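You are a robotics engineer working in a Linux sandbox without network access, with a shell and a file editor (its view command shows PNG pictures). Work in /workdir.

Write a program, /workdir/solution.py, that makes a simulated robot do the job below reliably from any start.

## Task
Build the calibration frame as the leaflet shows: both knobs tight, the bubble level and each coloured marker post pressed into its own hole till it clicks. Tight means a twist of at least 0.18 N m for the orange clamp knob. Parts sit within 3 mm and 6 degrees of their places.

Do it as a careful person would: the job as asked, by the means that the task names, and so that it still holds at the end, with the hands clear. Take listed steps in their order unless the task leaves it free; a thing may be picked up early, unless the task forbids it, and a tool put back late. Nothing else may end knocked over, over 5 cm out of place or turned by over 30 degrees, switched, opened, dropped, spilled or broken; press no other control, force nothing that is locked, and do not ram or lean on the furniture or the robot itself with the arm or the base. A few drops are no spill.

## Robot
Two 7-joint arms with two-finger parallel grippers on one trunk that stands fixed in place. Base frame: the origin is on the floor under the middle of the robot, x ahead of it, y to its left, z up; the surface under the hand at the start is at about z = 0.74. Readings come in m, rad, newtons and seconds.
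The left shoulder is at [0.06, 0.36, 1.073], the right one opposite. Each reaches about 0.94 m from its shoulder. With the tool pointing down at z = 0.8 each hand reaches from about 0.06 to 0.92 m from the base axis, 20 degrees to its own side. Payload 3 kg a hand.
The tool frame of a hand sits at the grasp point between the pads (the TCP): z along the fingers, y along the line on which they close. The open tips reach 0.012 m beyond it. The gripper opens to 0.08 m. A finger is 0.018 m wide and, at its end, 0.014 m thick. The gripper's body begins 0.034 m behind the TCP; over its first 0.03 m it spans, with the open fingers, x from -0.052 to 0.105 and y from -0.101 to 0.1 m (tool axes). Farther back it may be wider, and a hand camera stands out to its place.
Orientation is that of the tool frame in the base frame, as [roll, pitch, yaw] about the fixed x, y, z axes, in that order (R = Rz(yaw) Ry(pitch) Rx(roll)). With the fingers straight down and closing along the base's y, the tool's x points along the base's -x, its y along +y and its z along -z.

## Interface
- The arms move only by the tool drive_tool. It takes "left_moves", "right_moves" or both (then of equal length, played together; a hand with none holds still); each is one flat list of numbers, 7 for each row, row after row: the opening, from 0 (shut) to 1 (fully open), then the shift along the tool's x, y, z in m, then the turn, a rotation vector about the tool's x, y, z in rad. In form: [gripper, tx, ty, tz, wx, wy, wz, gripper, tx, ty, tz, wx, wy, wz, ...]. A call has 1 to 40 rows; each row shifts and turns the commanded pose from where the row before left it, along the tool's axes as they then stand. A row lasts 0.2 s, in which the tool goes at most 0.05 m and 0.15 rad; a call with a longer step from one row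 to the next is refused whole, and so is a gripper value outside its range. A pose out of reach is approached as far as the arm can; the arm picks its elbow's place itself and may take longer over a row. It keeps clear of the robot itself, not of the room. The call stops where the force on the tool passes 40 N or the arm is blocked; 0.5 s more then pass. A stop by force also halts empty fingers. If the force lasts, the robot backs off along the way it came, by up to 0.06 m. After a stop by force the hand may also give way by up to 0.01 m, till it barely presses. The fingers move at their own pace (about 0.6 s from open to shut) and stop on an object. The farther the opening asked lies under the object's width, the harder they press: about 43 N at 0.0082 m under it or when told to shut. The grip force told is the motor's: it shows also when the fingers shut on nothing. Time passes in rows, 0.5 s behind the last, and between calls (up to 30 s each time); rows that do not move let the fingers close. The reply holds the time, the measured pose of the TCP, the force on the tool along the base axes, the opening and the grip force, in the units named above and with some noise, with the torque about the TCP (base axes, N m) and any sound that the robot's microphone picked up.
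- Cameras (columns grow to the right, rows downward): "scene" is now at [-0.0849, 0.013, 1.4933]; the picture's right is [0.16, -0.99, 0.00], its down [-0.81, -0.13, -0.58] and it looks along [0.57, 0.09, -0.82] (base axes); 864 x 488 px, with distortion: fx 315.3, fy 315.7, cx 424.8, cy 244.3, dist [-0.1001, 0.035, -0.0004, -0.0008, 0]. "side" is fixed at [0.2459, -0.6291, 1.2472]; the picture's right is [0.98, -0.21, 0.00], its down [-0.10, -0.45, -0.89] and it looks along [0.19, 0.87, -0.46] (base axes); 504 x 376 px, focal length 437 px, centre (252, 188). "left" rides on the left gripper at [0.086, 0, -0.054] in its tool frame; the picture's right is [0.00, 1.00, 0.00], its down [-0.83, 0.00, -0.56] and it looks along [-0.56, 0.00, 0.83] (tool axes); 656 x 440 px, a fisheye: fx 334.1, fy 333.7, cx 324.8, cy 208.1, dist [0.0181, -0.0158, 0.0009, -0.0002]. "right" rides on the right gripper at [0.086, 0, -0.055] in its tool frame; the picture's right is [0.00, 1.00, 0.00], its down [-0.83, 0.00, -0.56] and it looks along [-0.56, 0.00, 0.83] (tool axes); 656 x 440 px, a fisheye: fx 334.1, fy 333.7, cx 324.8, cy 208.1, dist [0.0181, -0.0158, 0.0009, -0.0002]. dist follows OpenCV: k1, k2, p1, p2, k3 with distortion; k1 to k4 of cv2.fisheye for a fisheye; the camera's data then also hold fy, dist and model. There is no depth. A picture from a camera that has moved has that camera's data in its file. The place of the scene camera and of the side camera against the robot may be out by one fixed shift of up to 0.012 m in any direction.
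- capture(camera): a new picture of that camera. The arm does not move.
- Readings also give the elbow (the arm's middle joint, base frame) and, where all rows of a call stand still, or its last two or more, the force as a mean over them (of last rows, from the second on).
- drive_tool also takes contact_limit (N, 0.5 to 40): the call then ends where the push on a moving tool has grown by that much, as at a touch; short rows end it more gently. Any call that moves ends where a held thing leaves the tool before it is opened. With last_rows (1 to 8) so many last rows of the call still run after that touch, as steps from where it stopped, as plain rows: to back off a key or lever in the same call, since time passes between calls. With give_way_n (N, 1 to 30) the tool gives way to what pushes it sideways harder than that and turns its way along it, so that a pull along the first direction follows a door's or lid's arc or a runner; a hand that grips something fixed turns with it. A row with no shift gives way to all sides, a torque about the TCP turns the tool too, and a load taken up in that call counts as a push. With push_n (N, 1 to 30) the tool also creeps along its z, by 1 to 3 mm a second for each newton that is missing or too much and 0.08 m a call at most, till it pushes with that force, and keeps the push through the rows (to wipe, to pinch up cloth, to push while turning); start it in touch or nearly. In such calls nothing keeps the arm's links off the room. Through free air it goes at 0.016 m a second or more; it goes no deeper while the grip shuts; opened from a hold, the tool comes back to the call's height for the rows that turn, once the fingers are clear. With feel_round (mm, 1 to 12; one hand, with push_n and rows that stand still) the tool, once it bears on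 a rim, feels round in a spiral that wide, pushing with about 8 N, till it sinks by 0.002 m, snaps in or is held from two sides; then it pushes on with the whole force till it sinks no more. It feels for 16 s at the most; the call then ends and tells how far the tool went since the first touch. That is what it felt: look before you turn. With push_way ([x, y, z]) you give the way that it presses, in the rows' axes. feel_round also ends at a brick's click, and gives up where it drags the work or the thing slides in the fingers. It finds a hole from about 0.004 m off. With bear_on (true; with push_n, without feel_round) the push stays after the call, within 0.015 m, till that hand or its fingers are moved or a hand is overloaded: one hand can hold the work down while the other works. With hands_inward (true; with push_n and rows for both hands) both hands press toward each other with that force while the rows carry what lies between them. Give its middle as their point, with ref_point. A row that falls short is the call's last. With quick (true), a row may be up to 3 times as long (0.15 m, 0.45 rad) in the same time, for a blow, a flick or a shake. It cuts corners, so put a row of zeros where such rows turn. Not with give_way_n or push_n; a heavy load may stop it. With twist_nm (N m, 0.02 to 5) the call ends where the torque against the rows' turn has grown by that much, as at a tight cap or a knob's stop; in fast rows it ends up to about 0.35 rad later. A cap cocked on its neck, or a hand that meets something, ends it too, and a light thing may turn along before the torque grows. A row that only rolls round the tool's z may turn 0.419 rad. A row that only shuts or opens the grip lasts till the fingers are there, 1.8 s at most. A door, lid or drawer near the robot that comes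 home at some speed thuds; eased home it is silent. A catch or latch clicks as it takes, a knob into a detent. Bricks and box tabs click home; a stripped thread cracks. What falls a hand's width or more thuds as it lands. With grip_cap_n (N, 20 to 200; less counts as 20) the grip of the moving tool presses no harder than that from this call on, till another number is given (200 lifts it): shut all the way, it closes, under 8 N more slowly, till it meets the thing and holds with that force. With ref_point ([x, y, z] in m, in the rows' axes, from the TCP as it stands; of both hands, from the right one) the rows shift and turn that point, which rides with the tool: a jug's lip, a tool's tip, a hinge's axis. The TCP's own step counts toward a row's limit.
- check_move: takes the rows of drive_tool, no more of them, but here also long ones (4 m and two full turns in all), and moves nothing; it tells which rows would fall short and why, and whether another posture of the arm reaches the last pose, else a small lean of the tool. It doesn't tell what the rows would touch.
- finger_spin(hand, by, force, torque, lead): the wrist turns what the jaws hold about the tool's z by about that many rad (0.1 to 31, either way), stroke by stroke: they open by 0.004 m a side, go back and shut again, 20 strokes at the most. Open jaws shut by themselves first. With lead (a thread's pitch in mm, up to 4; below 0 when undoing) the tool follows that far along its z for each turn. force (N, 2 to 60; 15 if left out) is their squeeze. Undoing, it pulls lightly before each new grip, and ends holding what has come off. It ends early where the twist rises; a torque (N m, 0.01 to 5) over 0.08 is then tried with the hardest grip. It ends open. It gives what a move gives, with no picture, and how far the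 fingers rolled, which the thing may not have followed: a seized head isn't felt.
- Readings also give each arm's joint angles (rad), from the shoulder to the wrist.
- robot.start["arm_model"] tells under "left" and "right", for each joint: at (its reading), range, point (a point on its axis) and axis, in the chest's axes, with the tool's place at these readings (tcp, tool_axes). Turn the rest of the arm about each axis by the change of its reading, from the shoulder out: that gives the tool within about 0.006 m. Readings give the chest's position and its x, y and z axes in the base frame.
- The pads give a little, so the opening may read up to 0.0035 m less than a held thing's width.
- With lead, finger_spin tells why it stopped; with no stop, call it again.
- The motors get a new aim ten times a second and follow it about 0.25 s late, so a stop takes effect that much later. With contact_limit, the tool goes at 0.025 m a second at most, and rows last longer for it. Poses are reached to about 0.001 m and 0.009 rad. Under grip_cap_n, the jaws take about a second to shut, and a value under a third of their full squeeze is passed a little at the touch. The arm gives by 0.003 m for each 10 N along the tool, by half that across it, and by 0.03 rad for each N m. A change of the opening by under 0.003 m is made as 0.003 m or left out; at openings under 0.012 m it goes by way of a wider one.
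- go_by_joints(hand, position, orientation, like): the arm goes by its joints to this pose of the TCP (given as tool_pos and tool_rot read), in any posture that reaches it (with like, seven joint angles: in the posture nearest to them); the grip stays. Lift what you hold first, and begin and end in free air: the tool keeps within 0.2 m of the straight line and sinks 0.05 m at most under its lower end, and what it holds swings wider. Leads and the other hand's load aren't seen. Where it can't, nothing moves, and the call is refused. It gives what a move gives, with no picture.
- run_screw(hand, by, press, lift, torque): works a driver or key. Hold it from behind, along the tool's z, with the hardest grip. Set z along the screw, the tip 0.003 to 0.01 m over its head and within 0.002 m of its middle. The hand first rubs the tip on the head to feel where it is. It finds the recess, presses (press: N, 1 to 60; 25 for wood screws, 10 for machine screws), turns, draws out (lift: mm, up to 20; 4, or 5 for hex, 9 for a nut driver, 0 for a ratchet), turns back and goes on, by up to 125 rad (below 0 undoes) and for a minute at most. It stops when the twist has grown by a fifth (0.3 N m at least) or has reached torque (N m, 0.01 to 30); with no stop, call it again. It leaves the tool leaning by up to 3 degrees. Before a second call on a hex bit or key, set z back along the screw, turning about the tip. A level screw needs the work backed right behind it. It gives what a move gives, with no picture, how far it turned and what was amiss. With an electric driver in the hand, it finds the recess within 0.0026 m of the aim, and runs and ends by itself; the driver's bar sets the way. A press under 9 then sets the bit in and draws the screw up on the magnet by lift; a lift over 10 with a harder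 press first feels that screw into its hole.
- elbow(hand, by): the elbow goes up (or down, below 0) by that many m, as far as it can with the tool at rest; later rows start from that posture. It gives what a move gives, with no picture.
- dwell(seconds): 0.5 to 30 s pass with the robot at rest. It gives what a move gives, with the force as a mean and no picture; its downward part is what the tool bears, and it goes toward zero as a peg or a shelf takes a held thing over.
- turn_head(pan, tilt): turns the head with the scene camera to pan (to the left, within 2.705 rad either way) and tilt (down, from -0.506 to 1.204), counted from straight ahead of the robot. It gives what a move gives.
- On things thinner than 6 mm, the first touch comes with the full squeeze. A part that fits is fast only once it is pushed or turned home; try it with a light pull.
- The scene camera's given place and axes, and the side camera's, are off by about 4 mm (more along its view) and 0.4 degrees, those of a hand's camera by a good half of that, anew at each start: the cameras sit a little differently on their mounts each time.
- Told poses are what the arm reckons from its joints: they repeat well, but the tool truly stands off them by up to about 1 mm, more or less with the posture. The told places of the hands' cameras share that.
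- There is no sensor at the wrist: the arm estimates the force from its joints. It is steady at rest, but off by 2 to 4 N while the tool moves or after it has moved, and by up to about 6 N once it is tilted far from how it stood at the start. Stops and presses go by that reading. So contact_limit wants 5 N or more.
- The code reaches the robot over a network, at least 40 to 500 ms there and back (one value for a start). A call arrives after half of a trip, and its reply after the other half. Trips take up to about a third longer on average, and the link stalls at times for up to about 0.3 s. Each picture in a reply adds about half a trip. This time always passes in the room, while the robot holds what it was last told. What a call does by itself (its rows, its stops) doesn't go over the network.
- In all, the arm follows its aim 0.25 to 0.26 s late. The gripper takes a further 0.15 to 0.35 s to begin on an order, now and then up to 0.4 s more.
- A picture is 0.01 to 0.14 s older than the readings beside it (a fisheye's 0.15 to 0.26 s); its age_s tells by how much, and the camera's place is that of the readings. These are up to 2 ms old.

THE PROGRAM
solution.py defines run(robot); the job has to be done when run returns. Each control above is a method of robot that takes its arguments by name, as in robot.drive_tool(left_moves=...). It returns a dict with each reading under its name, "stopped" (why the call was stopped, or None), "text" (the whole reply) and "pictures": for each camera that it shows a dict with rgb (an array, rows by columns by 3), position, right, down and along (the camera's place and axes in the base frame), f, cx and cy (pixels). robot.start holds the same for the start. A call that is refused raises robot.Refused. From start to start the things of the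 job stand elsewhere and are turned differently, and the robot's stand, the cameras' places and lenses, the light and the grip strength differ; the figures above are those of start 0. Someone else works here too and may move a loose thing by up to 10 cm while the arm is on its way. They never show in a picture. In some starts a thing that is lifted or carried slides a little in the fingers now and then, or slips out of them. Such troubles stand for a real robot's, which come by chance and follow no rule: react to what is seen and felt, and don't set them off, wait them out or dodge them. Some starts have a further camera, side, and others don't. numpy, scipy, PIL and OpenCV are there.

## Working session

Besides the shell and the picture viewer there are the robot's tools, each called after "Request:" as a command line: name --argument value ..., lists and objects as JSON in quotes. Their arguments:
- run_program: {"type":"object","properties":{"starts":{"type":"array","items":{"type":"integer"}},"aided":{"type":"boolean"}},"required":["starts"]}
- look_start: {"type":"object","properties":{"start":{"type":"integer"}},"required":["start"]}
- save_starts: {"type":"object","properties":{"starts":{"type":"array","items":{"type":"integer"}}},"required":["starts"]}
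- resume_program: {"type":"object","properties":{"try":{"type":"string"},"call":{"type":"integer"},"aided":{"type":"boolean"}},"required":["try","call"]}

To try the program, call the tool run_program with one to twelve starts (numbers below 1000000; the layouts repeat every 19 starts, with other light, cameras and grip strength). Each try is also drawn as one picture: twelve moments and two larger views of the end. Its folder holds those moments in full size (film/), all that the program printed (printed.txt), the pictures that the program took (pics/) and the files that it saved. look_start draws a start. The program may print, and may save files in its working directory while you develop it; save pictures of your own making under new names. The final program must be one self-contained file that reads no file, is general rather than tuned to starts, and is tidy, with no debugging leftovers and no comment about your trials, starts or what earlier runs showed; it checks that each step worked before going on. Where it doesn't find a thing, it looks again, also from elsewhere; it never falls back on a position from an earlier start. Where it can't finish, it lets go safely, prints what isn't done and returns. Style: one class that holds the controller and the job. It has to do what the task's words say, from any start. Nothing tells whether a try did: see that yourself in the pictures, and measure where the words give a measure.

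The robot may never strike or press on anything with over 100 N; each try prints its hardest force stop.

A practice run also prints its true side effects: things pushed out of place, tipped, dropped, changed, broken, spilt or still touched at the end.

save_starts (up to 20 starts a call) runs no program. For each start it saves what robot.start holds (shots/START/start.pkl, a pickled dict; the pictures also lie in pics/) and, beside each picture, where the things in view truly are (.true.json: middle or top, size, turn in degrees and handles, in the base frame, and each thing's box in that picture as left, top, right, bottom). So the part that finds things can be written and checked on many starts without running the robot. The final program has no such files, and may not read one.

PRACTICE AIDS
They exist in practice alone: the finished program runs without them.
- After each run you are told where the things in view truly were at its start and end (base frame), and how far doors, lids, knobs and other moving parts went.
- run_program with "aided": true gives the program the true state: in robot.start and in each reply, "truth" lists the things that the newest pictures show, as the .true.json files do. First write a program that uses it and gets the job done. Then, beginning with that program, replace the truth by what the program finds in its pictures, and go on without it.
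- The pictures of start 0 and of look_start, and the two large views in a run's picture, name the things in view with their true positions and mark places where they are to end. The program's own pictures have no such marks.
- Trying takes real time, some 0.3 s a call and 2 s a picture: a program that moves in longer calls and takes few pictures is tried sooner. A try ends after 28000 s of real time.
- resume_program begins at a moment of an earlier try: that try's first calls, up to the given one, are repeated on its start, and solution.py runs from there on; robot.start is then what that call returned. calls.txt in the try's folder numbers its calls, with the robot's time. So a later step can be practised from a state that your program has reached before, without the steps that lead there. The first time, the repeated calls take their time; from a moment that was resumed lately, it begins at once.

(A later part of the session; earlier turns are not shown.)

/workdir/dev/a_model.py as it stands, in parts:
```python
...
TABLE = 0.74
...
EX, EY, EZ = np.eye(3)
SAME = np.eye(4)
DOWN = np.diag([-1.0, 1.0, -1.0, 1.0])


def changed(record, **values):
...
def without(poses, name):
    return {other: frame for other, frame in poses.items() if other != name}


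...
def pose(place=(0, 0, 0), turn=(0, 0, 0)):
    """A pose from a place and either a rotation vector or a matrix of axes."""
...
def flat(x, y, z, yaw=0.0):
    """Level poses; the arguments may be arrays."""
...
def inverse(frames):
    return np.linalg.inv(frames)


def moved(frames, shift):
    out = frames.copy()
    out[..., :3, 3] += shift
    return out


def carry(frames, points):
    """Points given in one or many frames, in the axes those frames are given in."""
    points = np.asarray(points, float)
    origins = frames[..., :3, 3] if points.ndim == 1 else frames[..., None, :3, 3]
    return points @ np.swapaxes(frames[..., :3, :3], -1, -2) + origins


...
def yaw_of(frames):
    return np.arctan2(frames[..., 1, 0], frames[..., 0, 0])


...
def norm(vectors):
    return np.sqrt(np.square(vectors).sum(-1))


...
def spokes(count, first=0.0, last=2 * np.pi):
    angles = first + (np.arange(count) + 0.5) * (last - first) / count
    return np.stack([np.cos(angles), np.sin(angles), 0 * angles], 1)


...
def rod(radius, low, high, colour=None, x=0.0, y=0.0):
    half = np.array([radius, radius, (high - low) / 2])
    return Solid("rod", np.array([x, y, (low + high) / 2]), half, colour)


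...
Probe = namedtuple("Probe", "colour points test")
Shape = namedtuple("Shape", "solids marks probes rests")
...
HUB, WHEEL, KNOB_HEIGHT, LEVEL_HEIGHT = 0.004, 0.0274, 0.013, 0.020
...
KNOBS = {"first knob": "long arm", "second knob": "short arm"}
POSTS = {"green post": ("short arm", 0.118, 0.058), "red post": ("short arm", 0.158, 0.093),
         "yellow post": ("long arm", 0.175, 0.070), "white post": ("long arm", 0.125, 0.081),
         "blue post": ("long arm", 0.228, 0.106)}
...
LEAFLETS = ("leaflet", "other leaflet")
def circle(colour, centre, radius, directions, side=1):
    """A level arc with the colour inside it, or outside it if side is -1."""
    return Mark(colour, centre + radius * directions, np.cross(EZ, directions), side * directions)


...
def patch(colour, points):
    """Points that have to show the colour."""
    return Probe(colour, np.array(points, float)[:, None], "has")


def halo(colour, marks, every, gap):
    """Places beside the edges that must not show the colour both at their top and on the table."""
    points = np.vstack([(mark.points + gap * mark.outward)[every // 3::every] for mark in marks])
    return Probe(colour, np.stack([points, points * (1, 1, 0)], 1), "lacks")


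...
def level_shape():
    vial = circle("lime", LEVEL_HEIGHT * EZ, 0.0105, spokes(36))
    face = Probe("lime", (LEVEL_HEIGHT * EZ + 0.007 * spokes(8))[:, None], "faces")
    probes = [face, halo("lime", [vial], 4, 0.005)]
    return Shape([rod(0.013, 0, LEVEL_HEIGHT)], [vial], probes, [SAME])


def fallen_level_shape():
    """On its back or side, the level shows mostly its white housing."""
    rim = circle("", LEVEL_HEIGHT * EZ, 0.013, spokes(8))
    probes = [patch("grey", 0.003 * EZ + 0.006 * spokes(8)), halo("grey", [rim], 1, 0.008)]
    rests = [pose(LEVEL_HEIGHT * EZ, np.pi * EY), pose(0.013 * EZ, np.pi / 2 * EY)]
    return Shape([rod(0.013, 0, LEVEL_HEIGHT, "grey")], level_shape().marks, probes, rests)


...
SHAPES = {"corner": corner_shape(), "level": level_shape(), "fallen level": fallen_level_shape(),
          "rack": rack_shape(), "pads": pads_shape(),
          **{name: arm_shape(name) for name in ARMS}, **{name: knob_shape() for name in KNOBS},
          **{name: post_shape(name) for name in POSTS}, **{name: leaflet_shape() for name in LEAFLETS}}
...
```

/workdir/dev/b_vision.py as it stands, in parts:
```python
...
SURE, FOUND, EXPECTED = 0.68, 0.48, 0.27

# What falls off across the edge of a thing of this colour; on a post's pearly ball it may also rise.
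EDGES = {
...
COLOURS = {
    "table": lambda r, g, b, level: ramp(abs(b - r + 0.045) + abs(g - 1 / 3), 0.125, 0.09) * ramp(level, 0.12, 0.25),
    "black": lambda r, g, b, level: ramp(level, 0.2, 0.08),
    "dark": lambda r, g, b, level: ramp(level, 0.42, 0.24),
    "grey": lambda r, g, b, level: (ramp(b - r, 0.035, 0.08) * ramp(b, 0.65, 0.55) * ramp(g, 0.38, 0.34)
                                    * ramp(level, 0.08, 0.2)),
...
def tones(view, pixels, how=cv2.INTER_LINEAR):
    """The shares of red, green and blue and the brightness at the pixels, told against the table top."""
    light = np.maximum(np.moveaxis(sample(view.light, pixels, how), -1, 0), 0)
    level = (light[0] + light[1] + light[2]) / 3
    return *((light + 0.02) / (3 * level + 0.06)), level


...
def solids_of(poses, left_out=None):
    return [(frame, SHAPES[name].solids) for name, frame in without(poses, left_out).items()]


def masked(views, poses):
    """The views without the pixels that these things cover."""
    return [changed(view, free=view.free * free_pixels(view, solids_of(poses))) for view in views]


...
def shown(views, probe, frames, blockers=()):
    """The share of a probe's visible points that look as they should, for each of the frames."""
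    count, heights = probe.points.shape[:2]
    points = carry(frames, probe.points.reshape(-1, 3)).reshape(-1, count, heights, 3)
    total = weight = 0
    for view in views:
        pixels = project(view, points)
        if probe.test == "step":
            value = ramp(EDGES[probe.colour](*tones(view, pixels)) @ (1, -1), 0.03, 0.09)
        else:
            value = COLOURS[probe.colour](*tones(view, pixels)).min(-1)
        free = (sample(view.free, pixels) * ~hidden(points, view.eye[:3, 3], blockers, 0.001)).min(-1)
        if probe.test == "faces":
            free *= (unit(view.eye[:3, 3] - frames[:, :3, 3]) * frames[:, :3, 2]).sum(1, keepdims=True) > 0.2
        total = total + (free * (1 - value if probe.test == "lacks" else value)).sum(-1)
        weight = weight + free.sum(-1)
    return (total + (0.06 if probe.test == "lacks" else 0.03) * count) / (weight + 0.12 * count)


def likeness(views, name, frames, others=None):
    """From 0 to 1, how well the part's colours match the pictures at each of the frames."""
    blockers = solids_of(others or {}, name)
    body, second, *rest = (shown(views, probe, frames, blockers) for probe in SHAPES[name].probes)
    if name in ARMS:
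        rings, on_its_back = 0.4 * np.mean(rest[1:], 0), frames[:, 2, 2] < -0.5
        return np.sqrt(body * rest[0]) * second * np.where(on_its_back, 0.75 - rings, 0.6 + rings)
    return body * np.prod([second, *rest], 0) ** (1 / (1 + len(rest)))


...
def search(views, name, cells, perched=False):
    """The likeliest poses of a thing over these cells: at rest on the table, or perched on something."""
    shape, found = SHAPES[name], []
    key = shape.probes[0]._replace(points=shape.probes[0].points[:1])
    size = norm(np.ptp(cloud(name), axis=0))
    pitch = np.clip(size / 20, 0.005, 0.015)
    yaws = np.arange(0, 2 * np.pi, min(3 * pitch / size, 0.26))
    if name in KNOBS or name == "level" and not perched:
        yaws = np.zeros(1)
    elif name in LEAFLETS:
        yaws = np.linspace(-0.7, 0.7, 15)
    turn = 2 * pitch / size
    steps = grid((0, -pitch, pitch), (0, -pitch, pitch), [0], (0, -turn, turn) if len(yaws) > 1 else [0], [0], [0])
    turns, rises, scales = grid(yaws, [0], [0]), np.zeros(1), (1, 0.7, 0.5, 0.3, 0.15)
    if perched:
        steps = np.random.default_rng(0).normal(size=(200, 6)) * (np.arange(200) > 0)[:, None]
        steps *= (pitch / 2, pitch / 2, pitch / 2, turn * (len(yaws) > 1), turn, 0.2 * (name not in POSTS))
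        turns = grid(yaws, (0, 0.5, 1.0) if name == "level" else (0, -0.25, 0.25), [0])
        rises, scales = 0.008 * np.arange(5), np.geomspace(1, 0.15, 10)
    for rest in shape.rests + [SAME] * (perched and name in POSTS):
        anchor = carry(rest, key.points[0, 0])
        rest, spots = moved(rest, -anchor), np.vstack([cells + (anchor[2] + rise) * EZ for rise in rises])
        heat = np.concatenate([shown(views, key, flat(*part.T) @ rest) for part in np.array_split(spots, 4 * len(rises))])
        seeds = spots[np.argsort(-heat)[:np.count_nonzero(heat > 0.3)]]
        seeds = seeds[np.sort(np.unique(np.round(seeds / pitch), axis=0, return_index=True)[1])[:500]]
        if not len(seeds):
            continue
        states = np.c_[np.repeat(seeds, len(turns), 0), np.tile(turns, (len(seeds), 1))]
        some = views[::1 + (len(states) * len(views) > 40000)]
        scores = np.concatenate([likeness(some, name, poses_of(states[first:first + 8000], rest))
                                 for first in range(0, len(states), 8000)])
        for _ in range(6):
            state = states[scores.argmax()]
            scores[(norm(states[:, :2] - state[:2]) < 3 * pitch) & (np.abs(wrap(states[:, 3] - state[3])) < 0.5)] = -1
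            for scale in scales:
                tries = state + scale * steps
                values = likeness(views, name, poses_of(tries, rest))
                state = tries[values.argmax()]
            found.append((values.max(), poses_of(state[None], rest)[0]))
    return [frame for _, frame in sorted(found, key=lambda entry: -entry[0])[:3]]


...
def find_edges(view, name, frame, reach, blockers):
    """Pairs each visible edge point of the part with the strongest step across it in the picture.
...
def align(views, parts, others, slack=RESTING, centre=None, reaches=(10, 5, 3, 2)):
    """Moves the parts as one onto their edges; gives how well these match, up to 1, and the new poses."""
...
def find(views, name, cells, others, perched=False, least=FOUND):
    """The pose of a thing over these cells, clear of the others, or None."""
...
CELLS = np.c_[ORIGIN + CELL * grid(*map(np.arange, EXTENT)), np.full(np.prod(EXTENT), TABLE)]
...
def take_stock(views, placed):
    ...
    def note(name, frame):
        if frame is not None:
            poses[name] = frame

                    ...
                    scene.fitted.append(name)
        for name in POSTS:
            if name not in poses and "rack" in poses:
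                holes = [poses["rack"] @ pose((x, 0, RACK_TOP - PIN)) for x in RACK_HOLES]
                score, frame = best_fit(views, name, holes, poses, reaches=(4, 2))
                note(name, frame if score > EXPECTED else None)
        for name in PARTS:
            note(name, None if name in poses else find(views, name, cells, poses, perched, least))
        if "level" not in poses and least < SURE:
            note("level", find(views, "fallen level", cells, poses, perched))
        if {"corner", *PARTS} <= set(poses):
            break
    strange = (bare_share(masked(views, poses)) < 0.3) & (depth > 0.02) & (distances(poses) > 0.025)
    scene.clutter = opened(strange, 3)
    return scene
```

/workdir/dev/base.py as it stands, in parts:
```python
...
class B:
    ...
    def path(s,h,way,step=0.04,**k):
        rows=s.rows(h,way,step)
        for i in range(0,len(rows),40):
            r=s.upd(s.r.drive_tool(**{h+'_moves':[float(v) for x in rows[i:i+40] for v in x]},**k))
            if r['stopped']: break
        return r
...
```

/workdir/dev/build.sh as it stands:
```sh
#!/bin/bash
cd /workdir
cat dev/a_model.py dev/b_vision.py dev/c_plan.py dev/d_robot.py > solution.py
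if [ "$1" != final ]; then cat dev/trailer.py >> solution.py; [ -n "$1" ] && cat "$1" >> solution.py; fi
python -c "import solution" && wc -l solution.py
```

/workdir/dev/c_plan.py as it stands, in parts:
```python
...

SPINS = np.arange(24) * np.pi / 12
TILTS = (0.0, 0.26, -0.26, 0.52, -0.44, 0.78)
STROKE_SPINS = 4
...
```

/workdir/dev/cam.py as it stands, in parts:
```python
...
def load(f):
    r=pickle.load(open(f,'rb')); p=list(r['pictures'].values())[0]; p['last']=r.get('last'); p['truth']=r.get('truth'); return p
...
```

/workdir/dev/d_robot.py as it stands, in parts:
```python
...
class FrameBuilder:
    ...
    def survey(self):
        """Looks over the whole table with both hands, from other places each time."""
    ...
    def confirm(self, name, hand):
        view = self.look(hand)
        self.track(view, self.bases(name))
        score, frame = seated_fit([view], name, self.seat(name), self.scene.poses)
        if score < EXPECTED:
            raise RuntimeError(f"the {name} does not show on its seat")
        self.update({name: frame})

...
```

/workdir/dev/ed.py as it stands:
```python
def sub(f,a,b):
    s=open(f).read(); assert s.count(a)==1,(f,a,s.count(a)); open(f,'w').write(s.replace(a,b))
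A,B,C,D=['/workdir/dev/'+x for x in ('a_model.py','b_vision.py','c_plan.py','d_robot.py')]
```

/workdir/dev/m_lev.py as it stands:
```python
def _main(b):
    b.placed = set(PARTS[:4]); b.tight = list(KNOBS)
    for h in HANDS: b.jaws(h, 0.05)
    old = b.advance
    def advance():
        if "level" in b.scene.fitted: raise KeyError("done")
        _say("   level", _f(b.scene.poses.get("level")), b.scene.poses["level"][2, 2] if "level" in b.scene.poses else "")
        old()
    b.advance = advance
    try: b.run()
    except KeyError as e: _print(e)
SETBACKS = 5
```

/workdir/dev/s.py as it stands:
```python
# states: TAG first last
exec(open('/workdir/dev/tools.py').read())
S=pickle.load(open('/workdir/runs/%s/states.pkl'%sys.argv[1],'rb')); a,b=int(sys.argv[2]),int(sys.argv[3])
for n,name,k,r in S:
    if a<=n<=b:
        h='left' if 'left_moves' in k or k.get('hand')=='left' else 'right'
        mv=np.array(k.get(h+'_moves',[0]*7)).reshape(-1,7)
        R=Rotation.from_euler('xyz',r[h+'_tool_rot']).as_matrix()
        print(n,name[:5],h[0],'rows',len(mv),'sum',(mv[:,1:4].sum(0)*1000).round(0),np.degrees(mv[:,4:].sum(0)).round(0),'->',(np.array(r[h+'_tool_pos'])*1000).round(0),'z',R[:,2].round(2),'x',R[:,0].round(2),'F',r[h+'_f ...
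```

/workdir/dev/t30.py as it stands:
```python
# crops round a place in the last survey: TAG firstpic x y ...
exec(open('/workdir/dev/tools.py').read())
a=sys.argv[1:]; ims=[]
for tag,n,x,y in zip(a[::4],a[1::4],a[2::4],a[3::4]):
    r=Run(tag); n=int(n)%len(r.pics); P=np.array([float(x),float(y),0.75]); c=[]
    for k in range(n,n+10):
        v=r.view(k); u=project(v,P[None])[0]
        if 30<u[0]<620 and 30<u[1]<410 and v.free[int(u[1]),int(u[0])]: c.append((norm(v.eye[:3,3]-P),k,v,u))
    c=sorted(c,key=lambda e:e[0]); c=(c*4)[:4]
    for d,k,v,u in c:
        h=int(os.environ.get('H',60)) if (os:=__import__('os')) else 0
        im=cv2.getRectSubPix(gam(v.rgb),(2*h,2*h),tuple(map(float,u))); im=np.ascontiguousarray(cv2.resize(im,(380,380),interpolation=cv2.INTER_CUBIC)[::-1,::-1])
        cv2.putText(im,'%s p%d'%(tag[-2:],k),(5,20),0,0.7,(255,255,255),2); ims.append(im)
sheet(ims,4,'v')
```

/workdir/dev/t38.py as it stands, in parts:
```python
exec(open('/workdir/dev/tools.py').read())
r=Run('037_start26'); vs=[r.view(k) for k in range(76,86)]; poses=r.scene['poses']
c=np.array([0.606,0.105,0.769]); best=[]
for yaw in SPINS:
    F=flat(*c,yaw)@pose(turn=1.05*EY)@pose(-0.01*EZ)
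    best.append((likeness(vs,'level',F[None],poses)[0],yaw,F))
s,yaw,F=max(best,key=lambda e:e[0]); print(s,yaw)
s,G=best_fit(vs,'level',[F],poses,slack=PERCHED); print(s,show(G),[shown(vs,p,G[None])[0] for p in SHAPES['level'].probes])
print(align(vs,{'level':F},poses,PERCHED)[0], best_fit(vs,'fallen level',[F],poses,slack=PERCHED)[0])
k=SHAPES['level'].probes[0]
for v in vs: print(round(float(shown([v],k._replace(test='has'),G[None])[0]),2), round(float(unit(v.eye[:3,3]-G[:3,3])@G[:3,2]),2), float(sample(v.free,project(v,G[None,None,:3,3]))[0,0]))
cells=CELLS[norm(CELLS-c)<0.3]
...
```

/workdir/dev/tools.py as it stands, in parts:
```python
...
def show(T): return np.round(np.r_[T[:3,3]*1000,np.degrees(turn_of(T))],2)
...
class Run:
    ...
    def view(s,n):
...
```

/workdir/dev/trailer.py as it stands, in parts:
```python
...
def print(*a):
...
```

```bash
cd /workdir; python - <<'E'
exec(open('/workdir/dev/ed.py').read())
sub(B,'np.count_nonzero(heat > 0.3)','np.count_nonzero(heat > (0.15 if perched else 0.3))')
E
python dev/t28.py 037_start26 76 4; dev/build.sh dev/m_lev.py
```

```text
037_start26 ['long arm', 'short arm', 'first knob', 'second knob'] missing ['level'] 33s
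    {'leaflet': [0.95], 'other l': [0.84], 'rack': [0.89], 'corner': [0.33, 0.69, 0.33, 0.7, 0.64], 'long ar': [0.0, 0.86, 0.03, 0.86, 0.86, 0.86], 'short a': [0.0, 0.89, 0.0, 0.89, 0.89, 0.89], 'first k': [0.98], 'second ': [0.97], 'green p': [0.0, 0.92], 'red pos': [0.87], 'yellow ': [0.02, 0.86], 'white p': [0.67], 'blue po': [0.86], 'level': [0.15, 0.0, 0.25, 0.25], 'fallen ': [0.31, 0.17, 0.17]}
level None
1992 solution.py
```

Request:
resume_program --try "041_start102" --call 379 --aided true

```text
start 102: the program ran to its end; ended at 1814 s after 414 calls; force stops 0; side effects: none; picture: runs/042_start102/film.png
truly, at the start (base frame, m): steel corner piece middle [0.605, 0.124, 0.758], turned 84.0 degrees; long frame arm middle [0.574, 0.416, 0.753], turned -150.0 degrees; short frame arm middle [0.628, 0.257, 0.753], turned 4.0 degrees; orange clamp knob middle [0.5, 0.16, 0.746], turned 52.0 degrees; orange clamp knob middle [0.647, -0.046, 0.746], turned 85.0 degrees; bubble level middle [0.437, -0.258, 0.75], turned -63.0 degrees; yellow marker post middle [0.488, 0.077, 0.748], turned -16.0 degrees; red marker post middle [0.547, -0.18, 0.791], turned 180.0 degrees; green marker post middle [0.556, -0.018, 0.748], turned 32.0 degrees; blue marker post middle [0.643, -0.18, 0.797], turned -180.0 degrees; white marker post middle [0.691, -0.18, 0.785], turned -180.0 degrees; white spacer middle [0.495, -0.475, 0.753], turned -90.0 degrees; calibration frame leaflet middle [0.892, 0.189, 0.873], turned -80.0 degrees; battery pack middle [0.585, -0.5, 0.751], turned -90.0 degrees; motor board middle [0.675, -0.5, 0.749], turned -90.0 degrees
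truly, at the end (base frame, m): steel corner piece middle [0.635, 0.141, 0.759], turned -61.0 degrees; long frame arm middle [0.658, 0.034, 0.753], turned -61.0 degrees; short frame arm middle [0.681, 0.199, 0.753], turned 28.0 degrees; orange clamp knob middle [0.654, 0.186, 0.772], turned 51.0 degrees; orange clamp knob middle [0.627, 0.092, 0.772], turned 87.0 degrees; bubble level middle [0.395, -0.232, 0.75], turned -40.0 degrees; yellow marker post middle [0.488, 0.077, 0.748], turned -16.0 degrees; red marker post middle [0.547, -0.18, 0.791], turned 180.0 degrees; green marker post middle [0.556, -0.018, 0.748], turned 32.0 degrees; blue marker post middle [0.643, -0.18, 0.797], turned -180.0 degrees; white marker post middle [0.691, -0.18, 0.785], turned -180.0 degrees; white spacer middle [0.495, -0.475, 0.753], turned -90.0 degrees; white spacer middle [0.495, -0.53, 0.753], turned -90.0 degrees; battery pack middle [0.585, -0.5, 0.751], turned -90.0 degrees; motor board middle [0.675, -0.5, 0.749], turned -90.0 degrees; gear motor middle [0.585, -0.623, 0.752], turned 90.0 degrees
Setback: the right jaws did not shut on the part as planned.
Setback: the right jaws did not shut on the part as planned.
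Setback: the right hand falls short of its aim.
Setback: the white post is not to be seen.
Setback: the right hand got stuck on its way.
Setback: the right hand got stuck on its way.
Not done: the level is not fitted; the green post is not fitted; the red post is not fitted; the yellow post i
calls 414 pics 86 sim 1814 real 798 cpu 261 asides 9
```

```bash
cd /workdir; cut -c1-200 runs/042_start102/log.txt | head -120
```

```text
2 916s survey()
   level <[514.4, -101.7, 760.0] y-61 t0> -0.9999999999675316
39 985s set_aside(level)
39 985s  take(level,plan(35.5 right right w0.026))
      fit p10 fallen 0.87 [-0.8, -0.7, -0.0] [0.0, 0.0, 0.0]
47    lower(right,0.7573,0.0050,[-0.0, -0.0001, 1.0]) -> -0.0001  z=17.2 F=[-4.8, -0.4, -0.3] o=40.0 g=0.0
49   close_on(right,<[508.1, -101.1, 757.3] y-13 t45>,.) -> None  z=16.9 F=[-3.6, -0.4, 0.2] o=24.8 g=30.1
50 1035s  put_down(<[472.0, -84.9, 759.1] y139 t70>,plan(35.5 right right w0.026))
55   lower(right,0.7630) -> 0.0004  z=23.4 F=[-2.1, 1.3, 1.7] o=24.8 g=30.0
57 1052s   survey()
   level <[478.3, -87.7, 760.1] y135 t0> -0.999999995221206
94 1123s set_aside(level)
94 1123s  take(level,plan(36.1 right right w0.026))
      fit p21 fallen 0.76 [-0.3, 1.0, -0.0] [-0.0, 0.0, -0.0]
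102    lower(right,0.7574,0.0050,[0.0, -0.0, 1.0]) -> -0.0009  z=16.5 F=[-2.4, 0.0, 1.5] o=39.6 g=0.1
##### 104 Setback: the right jaws did not shut on the part as planned.
104 1171s free_hands()
107 1176s survey()
   level <[478.5, -95.3, 760.1] y140 t0> -0.9999999900540864
144 1244s set_aside(level)
144 1244s  take(level,plan(35.9 right right w0.026))
      fit p32 fallen 0.77 [-5.5, 0.3, -0.0] [0.0, 0.0, -0.0]
150    lower(right,0.7574,0.0050,[0.0, 0.0, 1.0]) -> 0.0004  z=17.8 F=[-3.9, 1.7, 1.6] o=39.6 g=0.0
##### 152 Setback: the right jaws did not shut on the part as planned.
152 1285s free_hands()
155 1290s survey()
   level <[474.7, -96.0, 760.1] y-131 t0> -0.9999999971836723
192 1358s set_aside(level)
192 1358s  take(level,plan(35.7 right right w0.026))
      fit p43 fallen 0.48 [-1.8, -1.3, -0.0] [-0.0, 0.0, 0.0]
      fit p43 fallen 0.46 [-3.2, -2.1, -0.0] [-0.0, -0.0, 0.0]
      fit p43 fallen 0.50 [-1.6, 0.3, -0.0] [-0.0, 0.0, 0.0]
      fit p43 fallen 0.46 [-1.2, -1.7, -0.0] [-0.0, 0.0, -0.0]
200    lower(right,0.7574,0.0050,[0.0, 0.0, 1.0]) -> -0.0005  z=16.9 F=[-2.7, 0.7, -0.8] o=40.0 g=0.0
202   close_on(right,<[467.6, -95.7, 757.4] y-17 t45>,.) -> None  z=17.1 F=[-2.8, 0.1, -0.5] o=25.2 g=29.4
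203 1407s  put_down(<[471.7, -84.5, 759.0] y110 t70>,plan(35.7 right right w0.026))
211   lower(right,0.7629) -> 0.0009  z=23.8 F=[-2.1, 0.5, 2.5] o=24.8 g=30.0
213 1427s   survey()
   level <[477.1, -82.5, 760.0] y-31 t0> -0.9999999979940152
251 1496s set_aside(level)
251 1496s  take(level,plan(36.0 right right w0.026))
      fit p54 fallen 0.60 [0.1, 1.1, -0.1] [-0.0, 0.0, 0.0]
259    lower(right,0.7571,0.0050,[0.0, -0.0, 1.0]) -> 0.0003  z=17.4 F=[-2.4, -0.7, 1.8] o=40.0 g=0.0
261   close_on(right,<[474.0, -82.5, 757.1] y-162 t25>,.) -> None  z=17.0 F=[-2.1, -0.7, 2.0] o=24.8 g=29.6
262 1542s  put_down(<[471.1, -83.0, 759.0] y125 t70>,plan(36.0 right right w0.026))
##### 268 Setback: the right hand falls short of its aim.
268 1552s free_hands()
270 1554s  set_aside(level)
270 1554s  lay_anywhere()
272   lower(right,0.7530,0.0050) -> 0.0081  z=21.1 F=[-1.1, 0.5, 1.5] o=24.8 g=30.3
274 1562s survey()
   level <[468.5, -92.2, 760.0] y-150 t0> -0.999999998934228
##### 312 Setback: the white post is not to be seen.
312 1612s free_hands()
314 1640s survey()
   level <[468.6, -92.0, 759.9] y-106 t0> -0.9999999987372193
351 1688s set_aside(level)
351 1688s  take(level,plan(35.7 right right w0.026))
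##### 353 Setback: the right hand got stuck on its way.
353 1710s free_hands()
355 1712s survey()
   level <[468.7, -92.0, 760.0] y-150 t0> -0.9999999989202539
392 1762s set_aside(level)
392 1762s  take(level,plan(36.4 right right w0.026))
      fit p85 fallen 0.66 [0.2, 1.0, -0.0] [-0.0, 0.0, 0.0]
401    lower(right,0.7571,0.0050,[-0.0, 0.0, 1.0]) -> -0.0001  z=17.0 F=[-2.3, 1.1, 0.3] o=40.0 g=0.0
402   close_on(right,<[465.8, -92.5, 757.1] y-154 t25>,.) -> None  z=17.0 F=[-2.4, 1.1, 0.2] o=24.8 g=30.5
403 1796s  put_down(<[471.1, -277.0, 759.1] y-8 t70>,plan(36.4 right right w0.026))
##### 406 Setback: the right hand got stuck on its way.
406 1802s give_up()
406 1802s  free_hands()
408 1804s   set_aside(level)
408 1804s   lay_anywhere()
410    lower(right,0.7530,0.0050) -> 0.0430  z=56.0 F=[-1.1, 0.9, 2.0] o=24.8 g=29.7
##### 414 Not done: the level is not fitted; the green post is not fitted; the red post is not fitted; the yellow post is not fitted; the blue post is not fitted; the white post is not fitted.
```

```bash
cd /workdir; python - <<'E'
exec(open('/workdir/dev/tools.py').read())
r=Run('042_start102'); last=None
for n,p in enumerate(r.pics):
    t=[(x['centre'],x['tilt'],x['yaw']) for x in p[4] or [] if 'level' in x['name']]
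    if t and t!=last: print(n,t); last=t
E
python dev/s.py 042_start102 100 104 | cut -c1-200; H=30 python dev/t30.py 042_start102 11 0.478 -0.088 042_start102 22 0.478 -0.095 && echo ok
```

```text
0 [([0.513, -0.103, 0.75], 180, -71.0)]
11 [([0.476, -0.089, 0.753], 90, 121.0)]
22 [([0.476, -0.096, 0.753], 90, 83.0)]
33 [([0.473, -0.097, 0.753], 90, 84.0)]
44 [([0.476, -0.083, 0.75], 180, -19.0)]
55 [([0.468, -0.093, 0.75], 180, 61.0)]
100 drive r rows 1 sum [-0. -0.  0.] [-0. -0.  0.] -> [478. -81. 807.] z [-0.01 -0.7  -0.71] x [-0.02 -0.71  0.7 ] F [-2.7, -0.9, -0.1] o 0.0396  
101 drive r rows 1 sum [ 0. -0.  0.] [-0.  0.  0.] -> [478. -81. 807.] z [-0.02 -0.7  -0.71] x [-0.02 -0.71  0.7 ] F [-2.6, -1.2, 0.1] o 0.0396  
102 drive r rows 10 sum [-35.   0.  36.] [0. 0. 0.] -> [478. -82. 756.] z [-0.02 -0.7  -0.71] x [-0.02 -0.71  0.7 ] F [-2.4, 0.0, 1.5] o 0.0396  
103 drive r rows 1 sum [-0.  0. -0.] [ 0.  0. -0.] -> [478. -81. 757.] z [-0.02 -0.7  -0.71] x [-0.02 -0.71  0.7 ] F [-2.1, 0.4, 1.4] o 0.0396  
104 drive r rows 1 sum [0. 0. 0.] [0. 0. 0.] -> [478. -81. 757.] z [-0.02 -0.71 -0.71] x [-0.02 -0.71  0.71] F [-1.9, 0.5, 2.1] o 0.0194  
ok
```

View /workdir/pics/v.png

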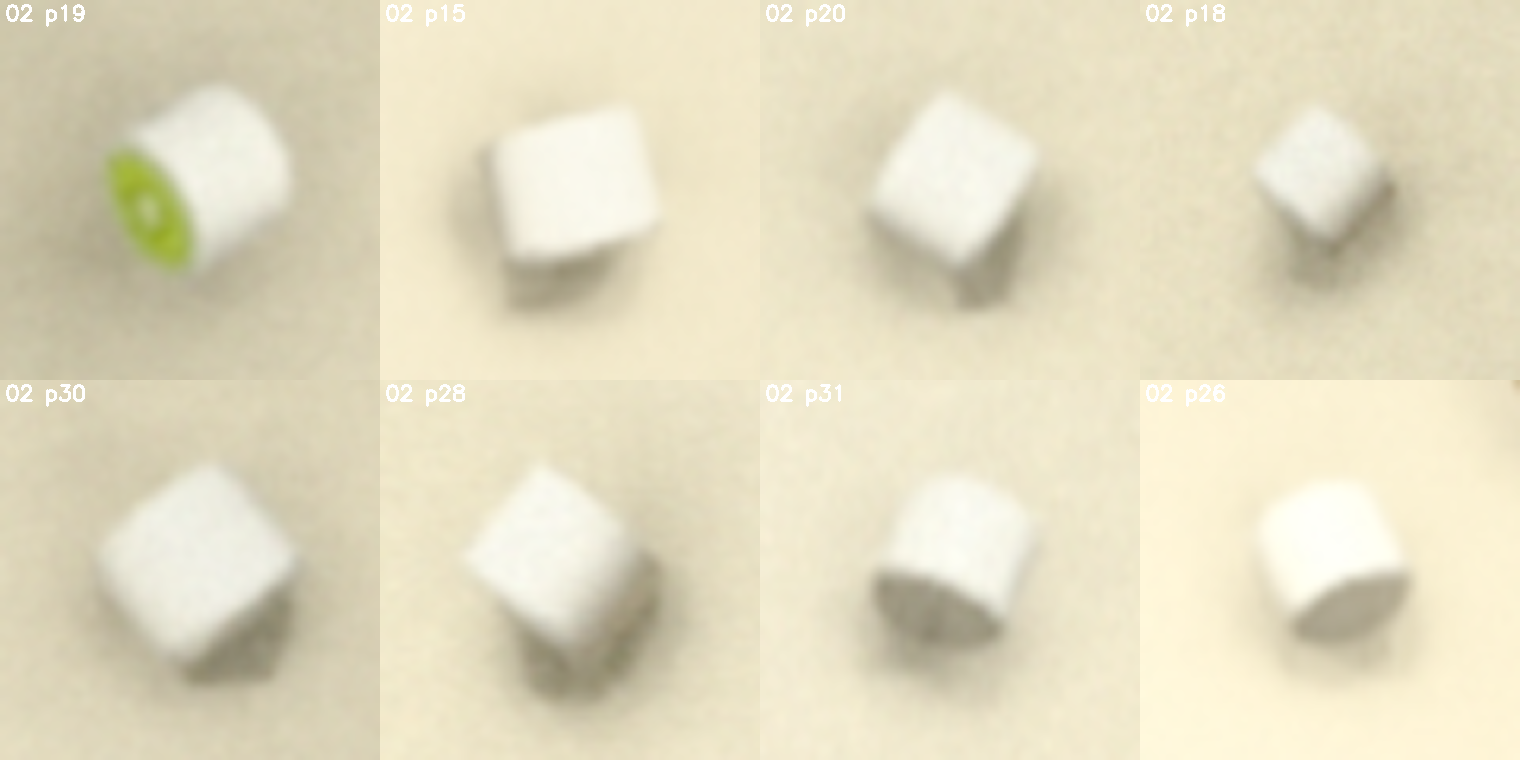

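```bash
cd /workdir; cat > dev/t39.py <<'E'
exec(open('/workdir/dev/tools.py').read())
r=Run('042_start102'); r2=Run('037_start18'); r3=Run('037_start26')
sets=[(r,0),(r,11),(r,22),(r,33),(r,44),(r,55),(r2,len(r2.pics)-10)]
N='fallen level'; base=SHAPES[N]
rim=circle('pearl',0*EZ,0.013,spokes(24))
for R,n in sets:
    vs=[R.view(k) for k in range(n,n+10)]; t=[x for v in vs for x in v.truth if 'level' in x['name']][0]; c=np.array(t['centre']); others=without(R.scene['poses'],'level')
    print(n,t['tilt'],t['yaw'])
    for col in ('grey','pearl','white'):
        SHAPES[N]=base._replace(solids=[rod(0.013,0,LEVEL_HEIGHT,col)]); out=[]
        for k,yaws in ((0,[0]),(1,SPINS[::2])):
            for yaw in yaws:
                F=flat(c[0],c[1],TABLE,yaw)@base.rests[k]; F=moved(F,(c-carry(F,0.01*EZ))*(1,1,0))
                m,p=align(vs,{N:F},others); E=np.vstack([find_edges(v,N,p[N],2,solids_of(others)) for v in vs])
                out.append((round(float(np.mean((abs(E[:,3])<1.2)&(E[:,7]>0.15))),2),round(float(likeness(vs,N,p[N][None],others)[0]),2),round(np.degrees(yaw_of(p[N]@inverse(base.rests[k]))))))
        print('   ',col,'back',out[0][:2],'side',sorted(out[1:])[::-1][:4])
E
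python dev/t39.py
```

```text
0 180 -71.0
    grey back (0.51, 0.98) side [(0.4, 0.72, -4), (0.36, 0.83, -117), (0.31, 0.83, -92), (0.29, 0.8, 175)]
    pearl back (0.75, 0.98) side [(0.39, 0.86, -118), (0.36, 0.87, -70), (0.35, 0.7, -4), (0.34, 0.85, -95)]
    white back (0.51, 0.98) side [(0.39, 0.72, -4), (0.37, 0.82, -117), (0.31, 0.83, -92), (0.29, 0.8, 175)]
11 90 121.0
    grey back (0.36, 0.89) side [(0.74, 0.91, 31), (0.73, 0.9, 33), (0.71, 0.91, 28), (0.57, 0.63, -149)]
    pearl back (0.36, 0.86) side [(0.68, 0.91, 27), (0.67, 0.91, 30), (0.64, 0.89, 34), (0.48, 0.63, -150)]
    white back (0.38, 0.89) side [(0.74, 0.91, 31), (0.73, 0.89, 34), (0.71, 0.91, 29), (0.57, 0.63, -149)]
22 90 83.0
    grey back (0.4, 0.98) side [(0.57, 0.74, -6), (0.56, 0.72, -11), (0.47, 0.83, 172), (0.46, 0.83, 174)]
    pearl back (0.53, 0.98) side [(0.71, 0.71, -10), (0.7, 0.73, -6), (0.63, 0.73, 1), (0.57, 0.83, 171)]
    white back (0.42, 0.98) side [(0.59, 0.74, -6), (0.56, 0.71, -12), (0.49, 0.84, 171), (0.48, 0.84, 174)]
33 90 84.0
    grey back (0.38, 0.98) side [(0.59, 0.84, -8), (0.57, 0.82, -6), (0.54, 0.82, 174), (0.54, 0.82, 171)]
    pearl back (0.48, 0.98) side [(0.65, 0.83, -8), (0.63, 0.81, -6), (0.6, 0.8, 174), (0.59, 0.81, 171)]
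    white back (0.37, 0.98) side [(0.59, 0.83, -8), (0.59, 0.82, -6), (0.55, 0.82, 174), (0.55, 0.82, 171)]
44 180 -19.0
    grey back (0.68, 0.97) side [(0.39, 0.93, -179), (0.34, 0.95, 0), (0.33, 0.8, 30), (0.32, 0.86, -150)]
    pearl back (0.77, 0.97) side [(0.35, 0.92, -87), (0.34, 0.93, -178), (0.33, 0.93, -67), (0.32, 0.92, -118)]
    white back (0.68, 0.97) side [(0.4, 0.93, -179), (0.35, 0.95, 0), (0.33, 0.86, -150), (0.32, 0.8, 30)]
55 180 61.0
    grey back (0.53, 0.98) side [(0.41, 0.87, -115), (0.35, 0.6, -4), (0.34, 0.88, -125), (0.27, 0.87, -98)]
    pearl back (0.86, 0.98) side [(0.43, 0.87, -109), (0.41, 0.88, -120), (0.39, 0.48, -16), (0.38, 0.89, -124)]
    white back (0.53, 0.98) side [(0.37, 0.87, -112), (0.37, 0.62, -4), (0.29, 0.57, 37), (0.26, 0.86, -96)]
103 180 -88.0
    grey back (0.66, 0.98) side [(0.44, 0.7, -148), (0.39, 0.84, 35), (0.39, 0.83, 9), (0.39, 0.76, -30)]
    pearl back (0.81, 0.98) side [(0.5, 0.85, 89), (0.48, 0.86, 74), (0.47, 0.85, 104), (0.46, 0.56, -89)]
    white back (0.65, 0.98) side [(0.46, 0.71, -149), (0.4, 0.84, 8), (0.4, 0.76, -31), (0.39, 0.84, 35)]
```

```bash
cd /workdir; python - <<'E'
import json,glob,collections
S=collections.defaultdict(list)
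for f in glob.glob('/workdir/shots/*/**/*.true.json',recursive=True):
    for t in json.load(open(f)) if isinstance(json.load(open(f)),list) else list(json.load(open(f)).values())[0]:
        S[t['name']].append(t)
for n,v in S.items():
    c=__import__('numpy').array([t.get('centre',t.get('middle')) for t in v]); print(n,len(v),v[0].get('size'),c.min(0),c.max(0))
E
H=40 python dev/t30.py 042_start102 0 0.495 -0.475 && echo ok
```

```text
okTraceback (most recent call last):
  File "<stdin>", line 4, in <module>
TypeError: 'float' object is not iterable
```

View /workdir/pics/v.png

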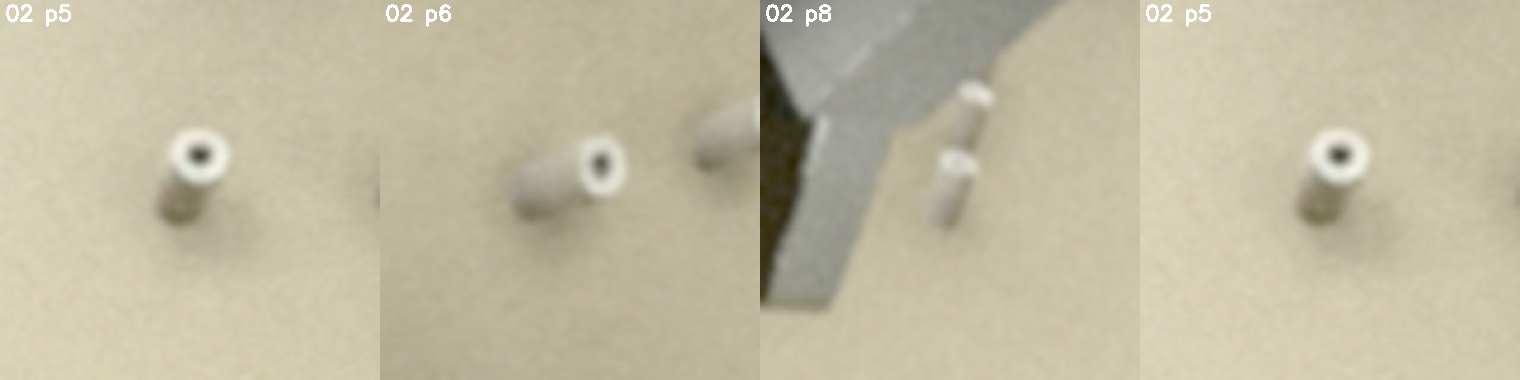

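```bash
cd /workdir; python - <<'E'
exec(open('/workdir/dev/ed.py').read())
sub(A,'''    rim = circle("", LEVEL_HEIGHT * EZ, 0.013, spokes(8))
    probes = [patch("grey", 0.003 * EZ + 0.006 * spokes(8)), halo("grey", [rim], 1, 0.008)]
    rests = [pose(LEVEL_HEIGHT * EZ, np.pi * EY), pose(0.013 * EZ, np.pi / 2 * EY)]
    return Shape([rod(0.013, 0, LEVEL_HEIGHT, "grey")], level_shape().marks, probes, rests)
''','''    level, back, side = level_shape(), pose(LEVEL_HEIGHT * EZ, np.pi * EY), pose(0.013 * EZ, np.pi / 2 * EY)
    tops = np.stack([0.008 * spokes(8), 0.006 * spokes(8)[:, ::-1] + (-0.012, 0, 0.01)], 1)
    probes = [Probe("grey", tops, "has"), halo("grey", level.marks, 4, 0.01), level.probes[0]]
    return Shape([rod(0.013, 0, LEVEL_HEIGHT, "pearl")], level.marks, probes, [back, *flat(0, 0, 0, SPINS[::2]) @ side])
''')
sub(A,'''DOWN = np.diag([-1.0, 1.0, -1.0, 1.0])
''','''DOWN = np.diag([-1.0, 1.0, -1.0, 1.0])
SPINS = np.arange(24) * np.pi / 12
''')
sub(C,'''SPINS = np.arange(24) * np.pi / 12
''','')
sub(B,'''            value = COLOURS[probe.colour](*tones(view, pixels)).min(-1)
''','''            value = COLOURS[probe.colour](*tones(view, pixels))
            value = 1 - value.min(-1) if probe.test == "lacks" else value.max(-1)
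''')
sub(B,'''        total = total + (free * (1 - value if probe.test == "lacks" else value)).sum(-1)
        weight = weight + free.sum(-1)
''','''        total, weight = total + (free * value).sum(-1), weight + free.sum(-1)
''')
sub(B,'''    if name in KNOBS or name == "level" and not perched:''','''    if name in (*KNOBS, "fallen level") or name == "level" and not perched:''')
sub(B,'''key=lambda entry: -entry[0])[:3]]''','''key=lambda entry: -entry[0])[:2 + len(shape.rests)]]''')
sub(B,"on a post's pearly ball it may also rise","on a pearly thing it may also rise")
E
python dev/t28.py 042_start102 0 4 042_start102 11 4 042_start102 22 4 042_start102 33 4 2>&1 | sed 's/.*level.: \[/level [/'
```

```text
042_start102 ['long arm', 'short arm', 'first knob', 'second knob'] missing [] 24s
level [0.04, 0.04], 'fallen ': [0.49]}
042_start102 ['long arm', 'short arm', 'first knob', 'second knob'] missing [] 24s
level [0.09, 0.09], 'fallen ': [0.95]}
042_start102 ['long arm', 'short arm', 'first knob', 'second knob'] missing [] 26s
level [0.0, 0.0], 'fallen ': [0.82]}
042_start102 ['long arm', 'short arm', 'first knob', 'second knob'] missing [] 26s
level [0.08, 0.08], 'fallen ': [0.8]}
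level [465.09 -95.31 752.97   4.42  89.92  -4.42]
```

```bash
cd /workdir; cat >> dev/t38.py <<'E'
shape=SHAPES['level']; key=shape.probes[0]._replace(points=shape.probes[0].points[:1])
anchor=key.points[0,0]; print('true anchor',carry(G,anchor),'spots z',TABLE+anchor[2]+0.008*np.arange(5))
spots=np.vstack([cells+(anchor[2]+rise)*EZ for rise in 0.008*np.arange(5)])
heat=shown(vs,key,flat(*spots.T)@pose(-anchor)); o=np.argsort(-heat)[:12]; print(np.c_[spots[o],heat[o]]); print((heat>0.15).sum())
near=norm(spots-carry(G,0.02*EZ))<0.008; print(np.c_[spots[near],heat[near]])
E
python dev/t38.py | tail -32
```

```text
0.9449601 0.5235987755982988
0.9449601173400879 [598.6  101.21 764.26 -21.12  55.38  30.79] [np.float32(0.9575472), np.float32(0.9926108)]
1.0 0.8150837421417236
0.25 0.26 0.0
0.92 0.33 1.0
0.92 0.67 1.0
0.03 -0.02 1.0
0.03 -0.15 1.0
0.03 -0.46 1.0
0.03 -0.35 1.0
0.25 -0.22 0.0
0.03 -0.01 1.0
0.03 -0.26 1.0
[598.45 101.54 765.47 -15.77  67.66  48.08] [0.945]
[601.88  94.8  767.   -29.33  58.55  36.96] [0.947]
[598.69 102.58 762.64 -14.89  55.95  27.25] [0.945]
true anchor [0.6135 0.1155 0.7691] spots z [0.76  0.768 0.776 0.784 0.792]Traceback (most recent call last):
  File "/workdir/dev/t38.py", line 17, in <module>
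    heat=shown(vs,key,flat(*spots.T)@pose(-anchor)); o=np.argsort(-heat)[:12]; print(np.c_[spots[o],heat[o]]); print((heat>0.15).sum())
  File "<string>", line 532, in shown
  File "<string>", line 468, in tones
  File "<string>", line 463, in sample
cv2.error: OpenCV(4.12.0) /io/opencv/modules/imgproc/src/imgwarp.cpp:1713: error: (-215:Assertion failed) dst.cols < SHRT_MAX && dst.rows < SHRT_MAX && src.cols < SHRT_MAX && src.rows < SHRT_MAX in function 'remap'
```

```bash
cd /workdir; sed -i '/^shape=SHAPES/,$d' dev/t38.py; cat >> dev/t38.py <<'E'
depth=r.scene['depth']; cells = CELLS[(depth.ravel() > 0) & (CELLS[:, 0] < 1.0) & (CELLS[:, 1] > -0.62)]
mv=masked(vs,{k:poses[k] for k in LEAFLETS})
for f in search(mv,'level',cells,True): print(show(f),likeness(vs,'level',f[None],poses))
shape=SHAPES['level']; key=shape.probes[0]._replace(points=shape.probes[0].points[:1]); anchor=key.points[0,0]
spots=np.vstack([cells+(anchor[2]+rise)*EZ for rise in 0.008*np.arange(5)])
heat=np.concatenate([shown(mv,key,flat(*p.T)@pose(-anchor)) for p in np.array_split(spots,20)]); o=np.argsort(-heat)[:500:40]; print(np.c_[spots[o],heat[o]]); print((heat>0.15).sum())
near=norm(spots-carry(G,0.02*EZ))<0.006; print(np.c_[spots[near],heat[near]])
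E
python dev/t38.py | tail -28
```

```text
0.03 -0.35 1.0
0.25 -0.22 0.0
0.03 -0.01 1.0
0.03 -0.26 1.0
[598.45 101.54 765.47 -15.77  67.66  48.08] [0.945]
[601.88  94.8  767.   -29.33  58.55  36.96] [0.947]
[598.69 102.58 762.64 -14.89  55.95  27.25] [0.945]
[557.99   7.81 736.73  63.66 -52.46  97.27] [0.6616]
[549.88  -2.88 759.98  53.28  65.3  -75.56] [0.4684]
[559.4   -2.12 761.7   88.05  51.35 -93.31] [0.4195]
[[ 0.555  -0.01    0.76    0.5048]
 [ 0.895   0.355   0.768   0.25  ]
 [ 0.965   0.055   0.76    0.25  ]
 [ 0.96    0.35    0.76    0.25  ]
 [ 0.895   0.3     0.768   0.25  ]
 [ 0.765   0.195   0.792   0.25  ]
 [ 0.965   0.205   0.76    0.25  ]
 [ 0.89    0.33    0.768   0.25  ]
 [ 0.955   0.285   0.76    0.25  ]
 [ 0.955   0.425   0.76    0.25  ]
 [ 0.9     0.335   0.768   0.25  ]
 [ 0.955   0.17    0.76    0.25  ]
 [ 0.89    0.245   0.776   0.25  ]]
17433
[[0.61   0.11   0.776  0.25  ]
 [0.61   0.115  0.776  0.25  ]
 [0.615  0.11   0.776  0.25  ]
 [0.615  0.115  0.776  0.1268]]
```

```bash
cd /workdir; python - <<'E'
exec(open('/workdir/dev/ed.py').read())
sub(B,'np.count_nonzero(heat > (0.15 if perched else 0.3))','np.count_nonzero(heat > 0.3)')
sub(B,'''        heat = np.concatenate([shown(views, key, flat(*part.T) @ rest) for part in np.array_split(spots, 4 * len(rises))])
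''','''        heat = np.concatenate([key_heat(flat(*part.T) @ rest) for part in np.array_split(spots, 4 * len(rises))])
''')
sub(B,'''    for rest in shape.rests + [SAME] * (perched and name in POSTS):
''','''
    def key_heat(frames):
        return sum(shown([view], key, frames) > 0.5 for view in views) / 5 if perched else shown(views, key, frames)

    for rest in shape.rests + [SAME] * (perched and name in POSTS):
''')
sub(B,'''    return body * np.prod([second, *rest], 0) ** (1 / (1 + len(rest)))''','''    if name == "fallen level":
        return body * second * (0.7 + 0.3 * rest[0])
    return body * np.prod([second, *rest], 0) ** (1 / (1 + len(rest)))''')
E
for a in "037_start26 76 4" "042_start102 0 4 042_start102 22 4"; do python dev/t28.py $a 2>&1 | sed 's/.*level.: \[/level [/' & done; wait
```

```text
037_start26 ['long arm', 'short arm', 'first knob', 'second knob'] missing [] 29s
level [0.15, 0.0, 0.94], 'fallen ': [0.46]}
      level bubble level [-0.4  1.1  0.8] 59.7 60 0
level [599.02 100.46 764.75 -14.27  60.17  49.64]
042_start102 ['long arm', 'short arm', 'first knob', 'second knob'] missing [] 29s
level [0.04, 0.04], 'fallen ': [0.76]}
042_start102 ['long arm', 'short arm', 'first knob', 'second knob'] missing [] 28s
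level [0.0, 0.0], 'fallen ': [0.87]}
level [467.68 -94.1  752.97   4.4   89.92  -4.4 ]
```

```bash
cd /workdir; python - <<'E'
exec(open('/workdir/dev/ed.py').read())
sub(B,'''        if "level" not in poses and least < SURE:
            note("level", find(views, "fallen level", cells, poses, perched))
''','')
sub(B,'''    strange = (bare_share''','''    note("level", None if "level" in poses else find(views, "fallen level", cells, poses, least=(SURE + FOUND) / 2))
    strange = (bare_share''')
E
dev/build.sh dev/m_lev.py; cat > dev/t40.py <<'E'
# surveys with perched truth
exec(open('/workdir/dev/tools.py').read())
import os
for d in sorted(glob.glob('/workdir/runs/03[3-9]_start*')+glob.glob('/workdir/runs/040_start*')):
    if not os.path.exists(d+'/data.pkl'): continue
    r=Run(d[14:]); S=pickle.load(open(d+'/states.pkl','rb')); L=open(d+'/log.txt').read().split('\n'); seen=set()
    for i,l in enumerate(L):
        if l.endswith('survey()'):
            c=int(l.split()[0]); n=sum(1 for x in S if x[0]<=c and x[1]=='dwell')
            T={(t['name'][:9],t['tilt'],t['centre'][2]) for p in r.pics[n:n+10] for t in p[4] or [] if 3<t['tilt']<84 and 'leaflet' not in t['name'] and t['centre'][1]>-0.4}
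            placed=len({x.split('(')[1].split(',')[0] for x in L[:i] if ' confirm(' in x})
            if T-seen: print(d[14:],n,placed,T-seen)
            seen|=T
E
python dev/t40.py
```

```text
1997 solution.py
036_start18 38 1 {('short fra', 20, 0.771)}
036_start26 24 0 {('long fram', 14, 0.756), ('short fra', 12, 0.755)}
037_start17 75 4 {('bubble le', 33, 0.769)}
037_start26 76 4 {('bubble le', 60, 0.769)}
```

Request:
resume_program --try "041_start102" --call 379 --aided true

```text
start 102: the program ran to its end; ended at 1620 s after 325 calls; force stops 0; side effects: none; picture: runs/043_start102/film.png
truly, at the start (base frame, m): steel corner piece middle [0.605, 0.124, 0.758], turned 84.0 degrees; long frame arm middle [0.574, 0.416, 0.753], turned -150.0 degrees; short frame arm middle [0.628, 0.257, 0.753], turned 4.0 degrees; orange clamp knob middle [0.5, 0.16, 0.746], turned 52.0 degrees; orange clamp knob middle [0.647, -0.046, 0.746], turned 85.0 degrees; bubble level middle [0.437, -0.258, 0.75], turned -63.0 degrees; yellow marker post middle [0.488, 0.077, 0.748], turned -16.0 degrees; red marker post middle [0.547, -0.18, 0.791], turned 180.0 degrees; green marker post middle [0.556, -0.018, 0.748], turned 32.0 degrees; blue marker post middle [0.643, -0.18, 0.797], turned -180.0 degrees; white marker post middle [0.691, -0.18, 0.785], turned -180.0 degrees; white spacer middle [0.495, -0.475, 0.753], turned -90.0 degrees; calibration frame leaflet middle [0.892, 0.189, 0.873], turned -80.0 degrees; battery pack middle [0.585, -0.5, 0.751], turned -90.0 degrees; motor board middle [0.675, -0.5, 0.749], turned -90.0 degrees
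truly, at the end (base frame, m): steel corner piece middle [0.635, 0.14, 0.759], turned -61.0 degrees; long frame arm middle [0.658, 0.034, 0.753], turned -61.0 degrees; short frame arm middle [0.681, 0.199, 0.753], turned 28.0 degrees; orange clamp knob middle [0.654, 0.186, 0.772], turned 51.0 degrees; orange clamp knob middle [0.627, 0.092, 0.772], turned 87.0 degrees; bubble level middle [0.593, 0.152, 0.764], turned 105.0 degrees; yellow marker post middle [0.488, 0.077, 0.748], turned -16.0 degrees; red marker post middle [0.547, -0.18, 0.791], turned 180.0 degrees; green marker post middle [0.556, -0.018, 0.748], turned 32.0 degrees; blue marker post middle [0.643, -0.18, 0.797], turned -180.0 degrees; white marker post middle [0.691, -0.18, 0.785], turned -180.0 degrees; calibration frame leaflet middle [0.892, 0.189, 0.873], turned -80.0 degrees; white spacer middle [0.495, -0.53, 0.753], turned -90.0 degrees; white spacer middle [0.495, -0.475, 0.753], turned -90.0 degrees
Setback: the right jaws did not shut on the part as planned.
'done'
calls 325 pics 62 sim 1620 real 603 cpu 160 asides 7
```

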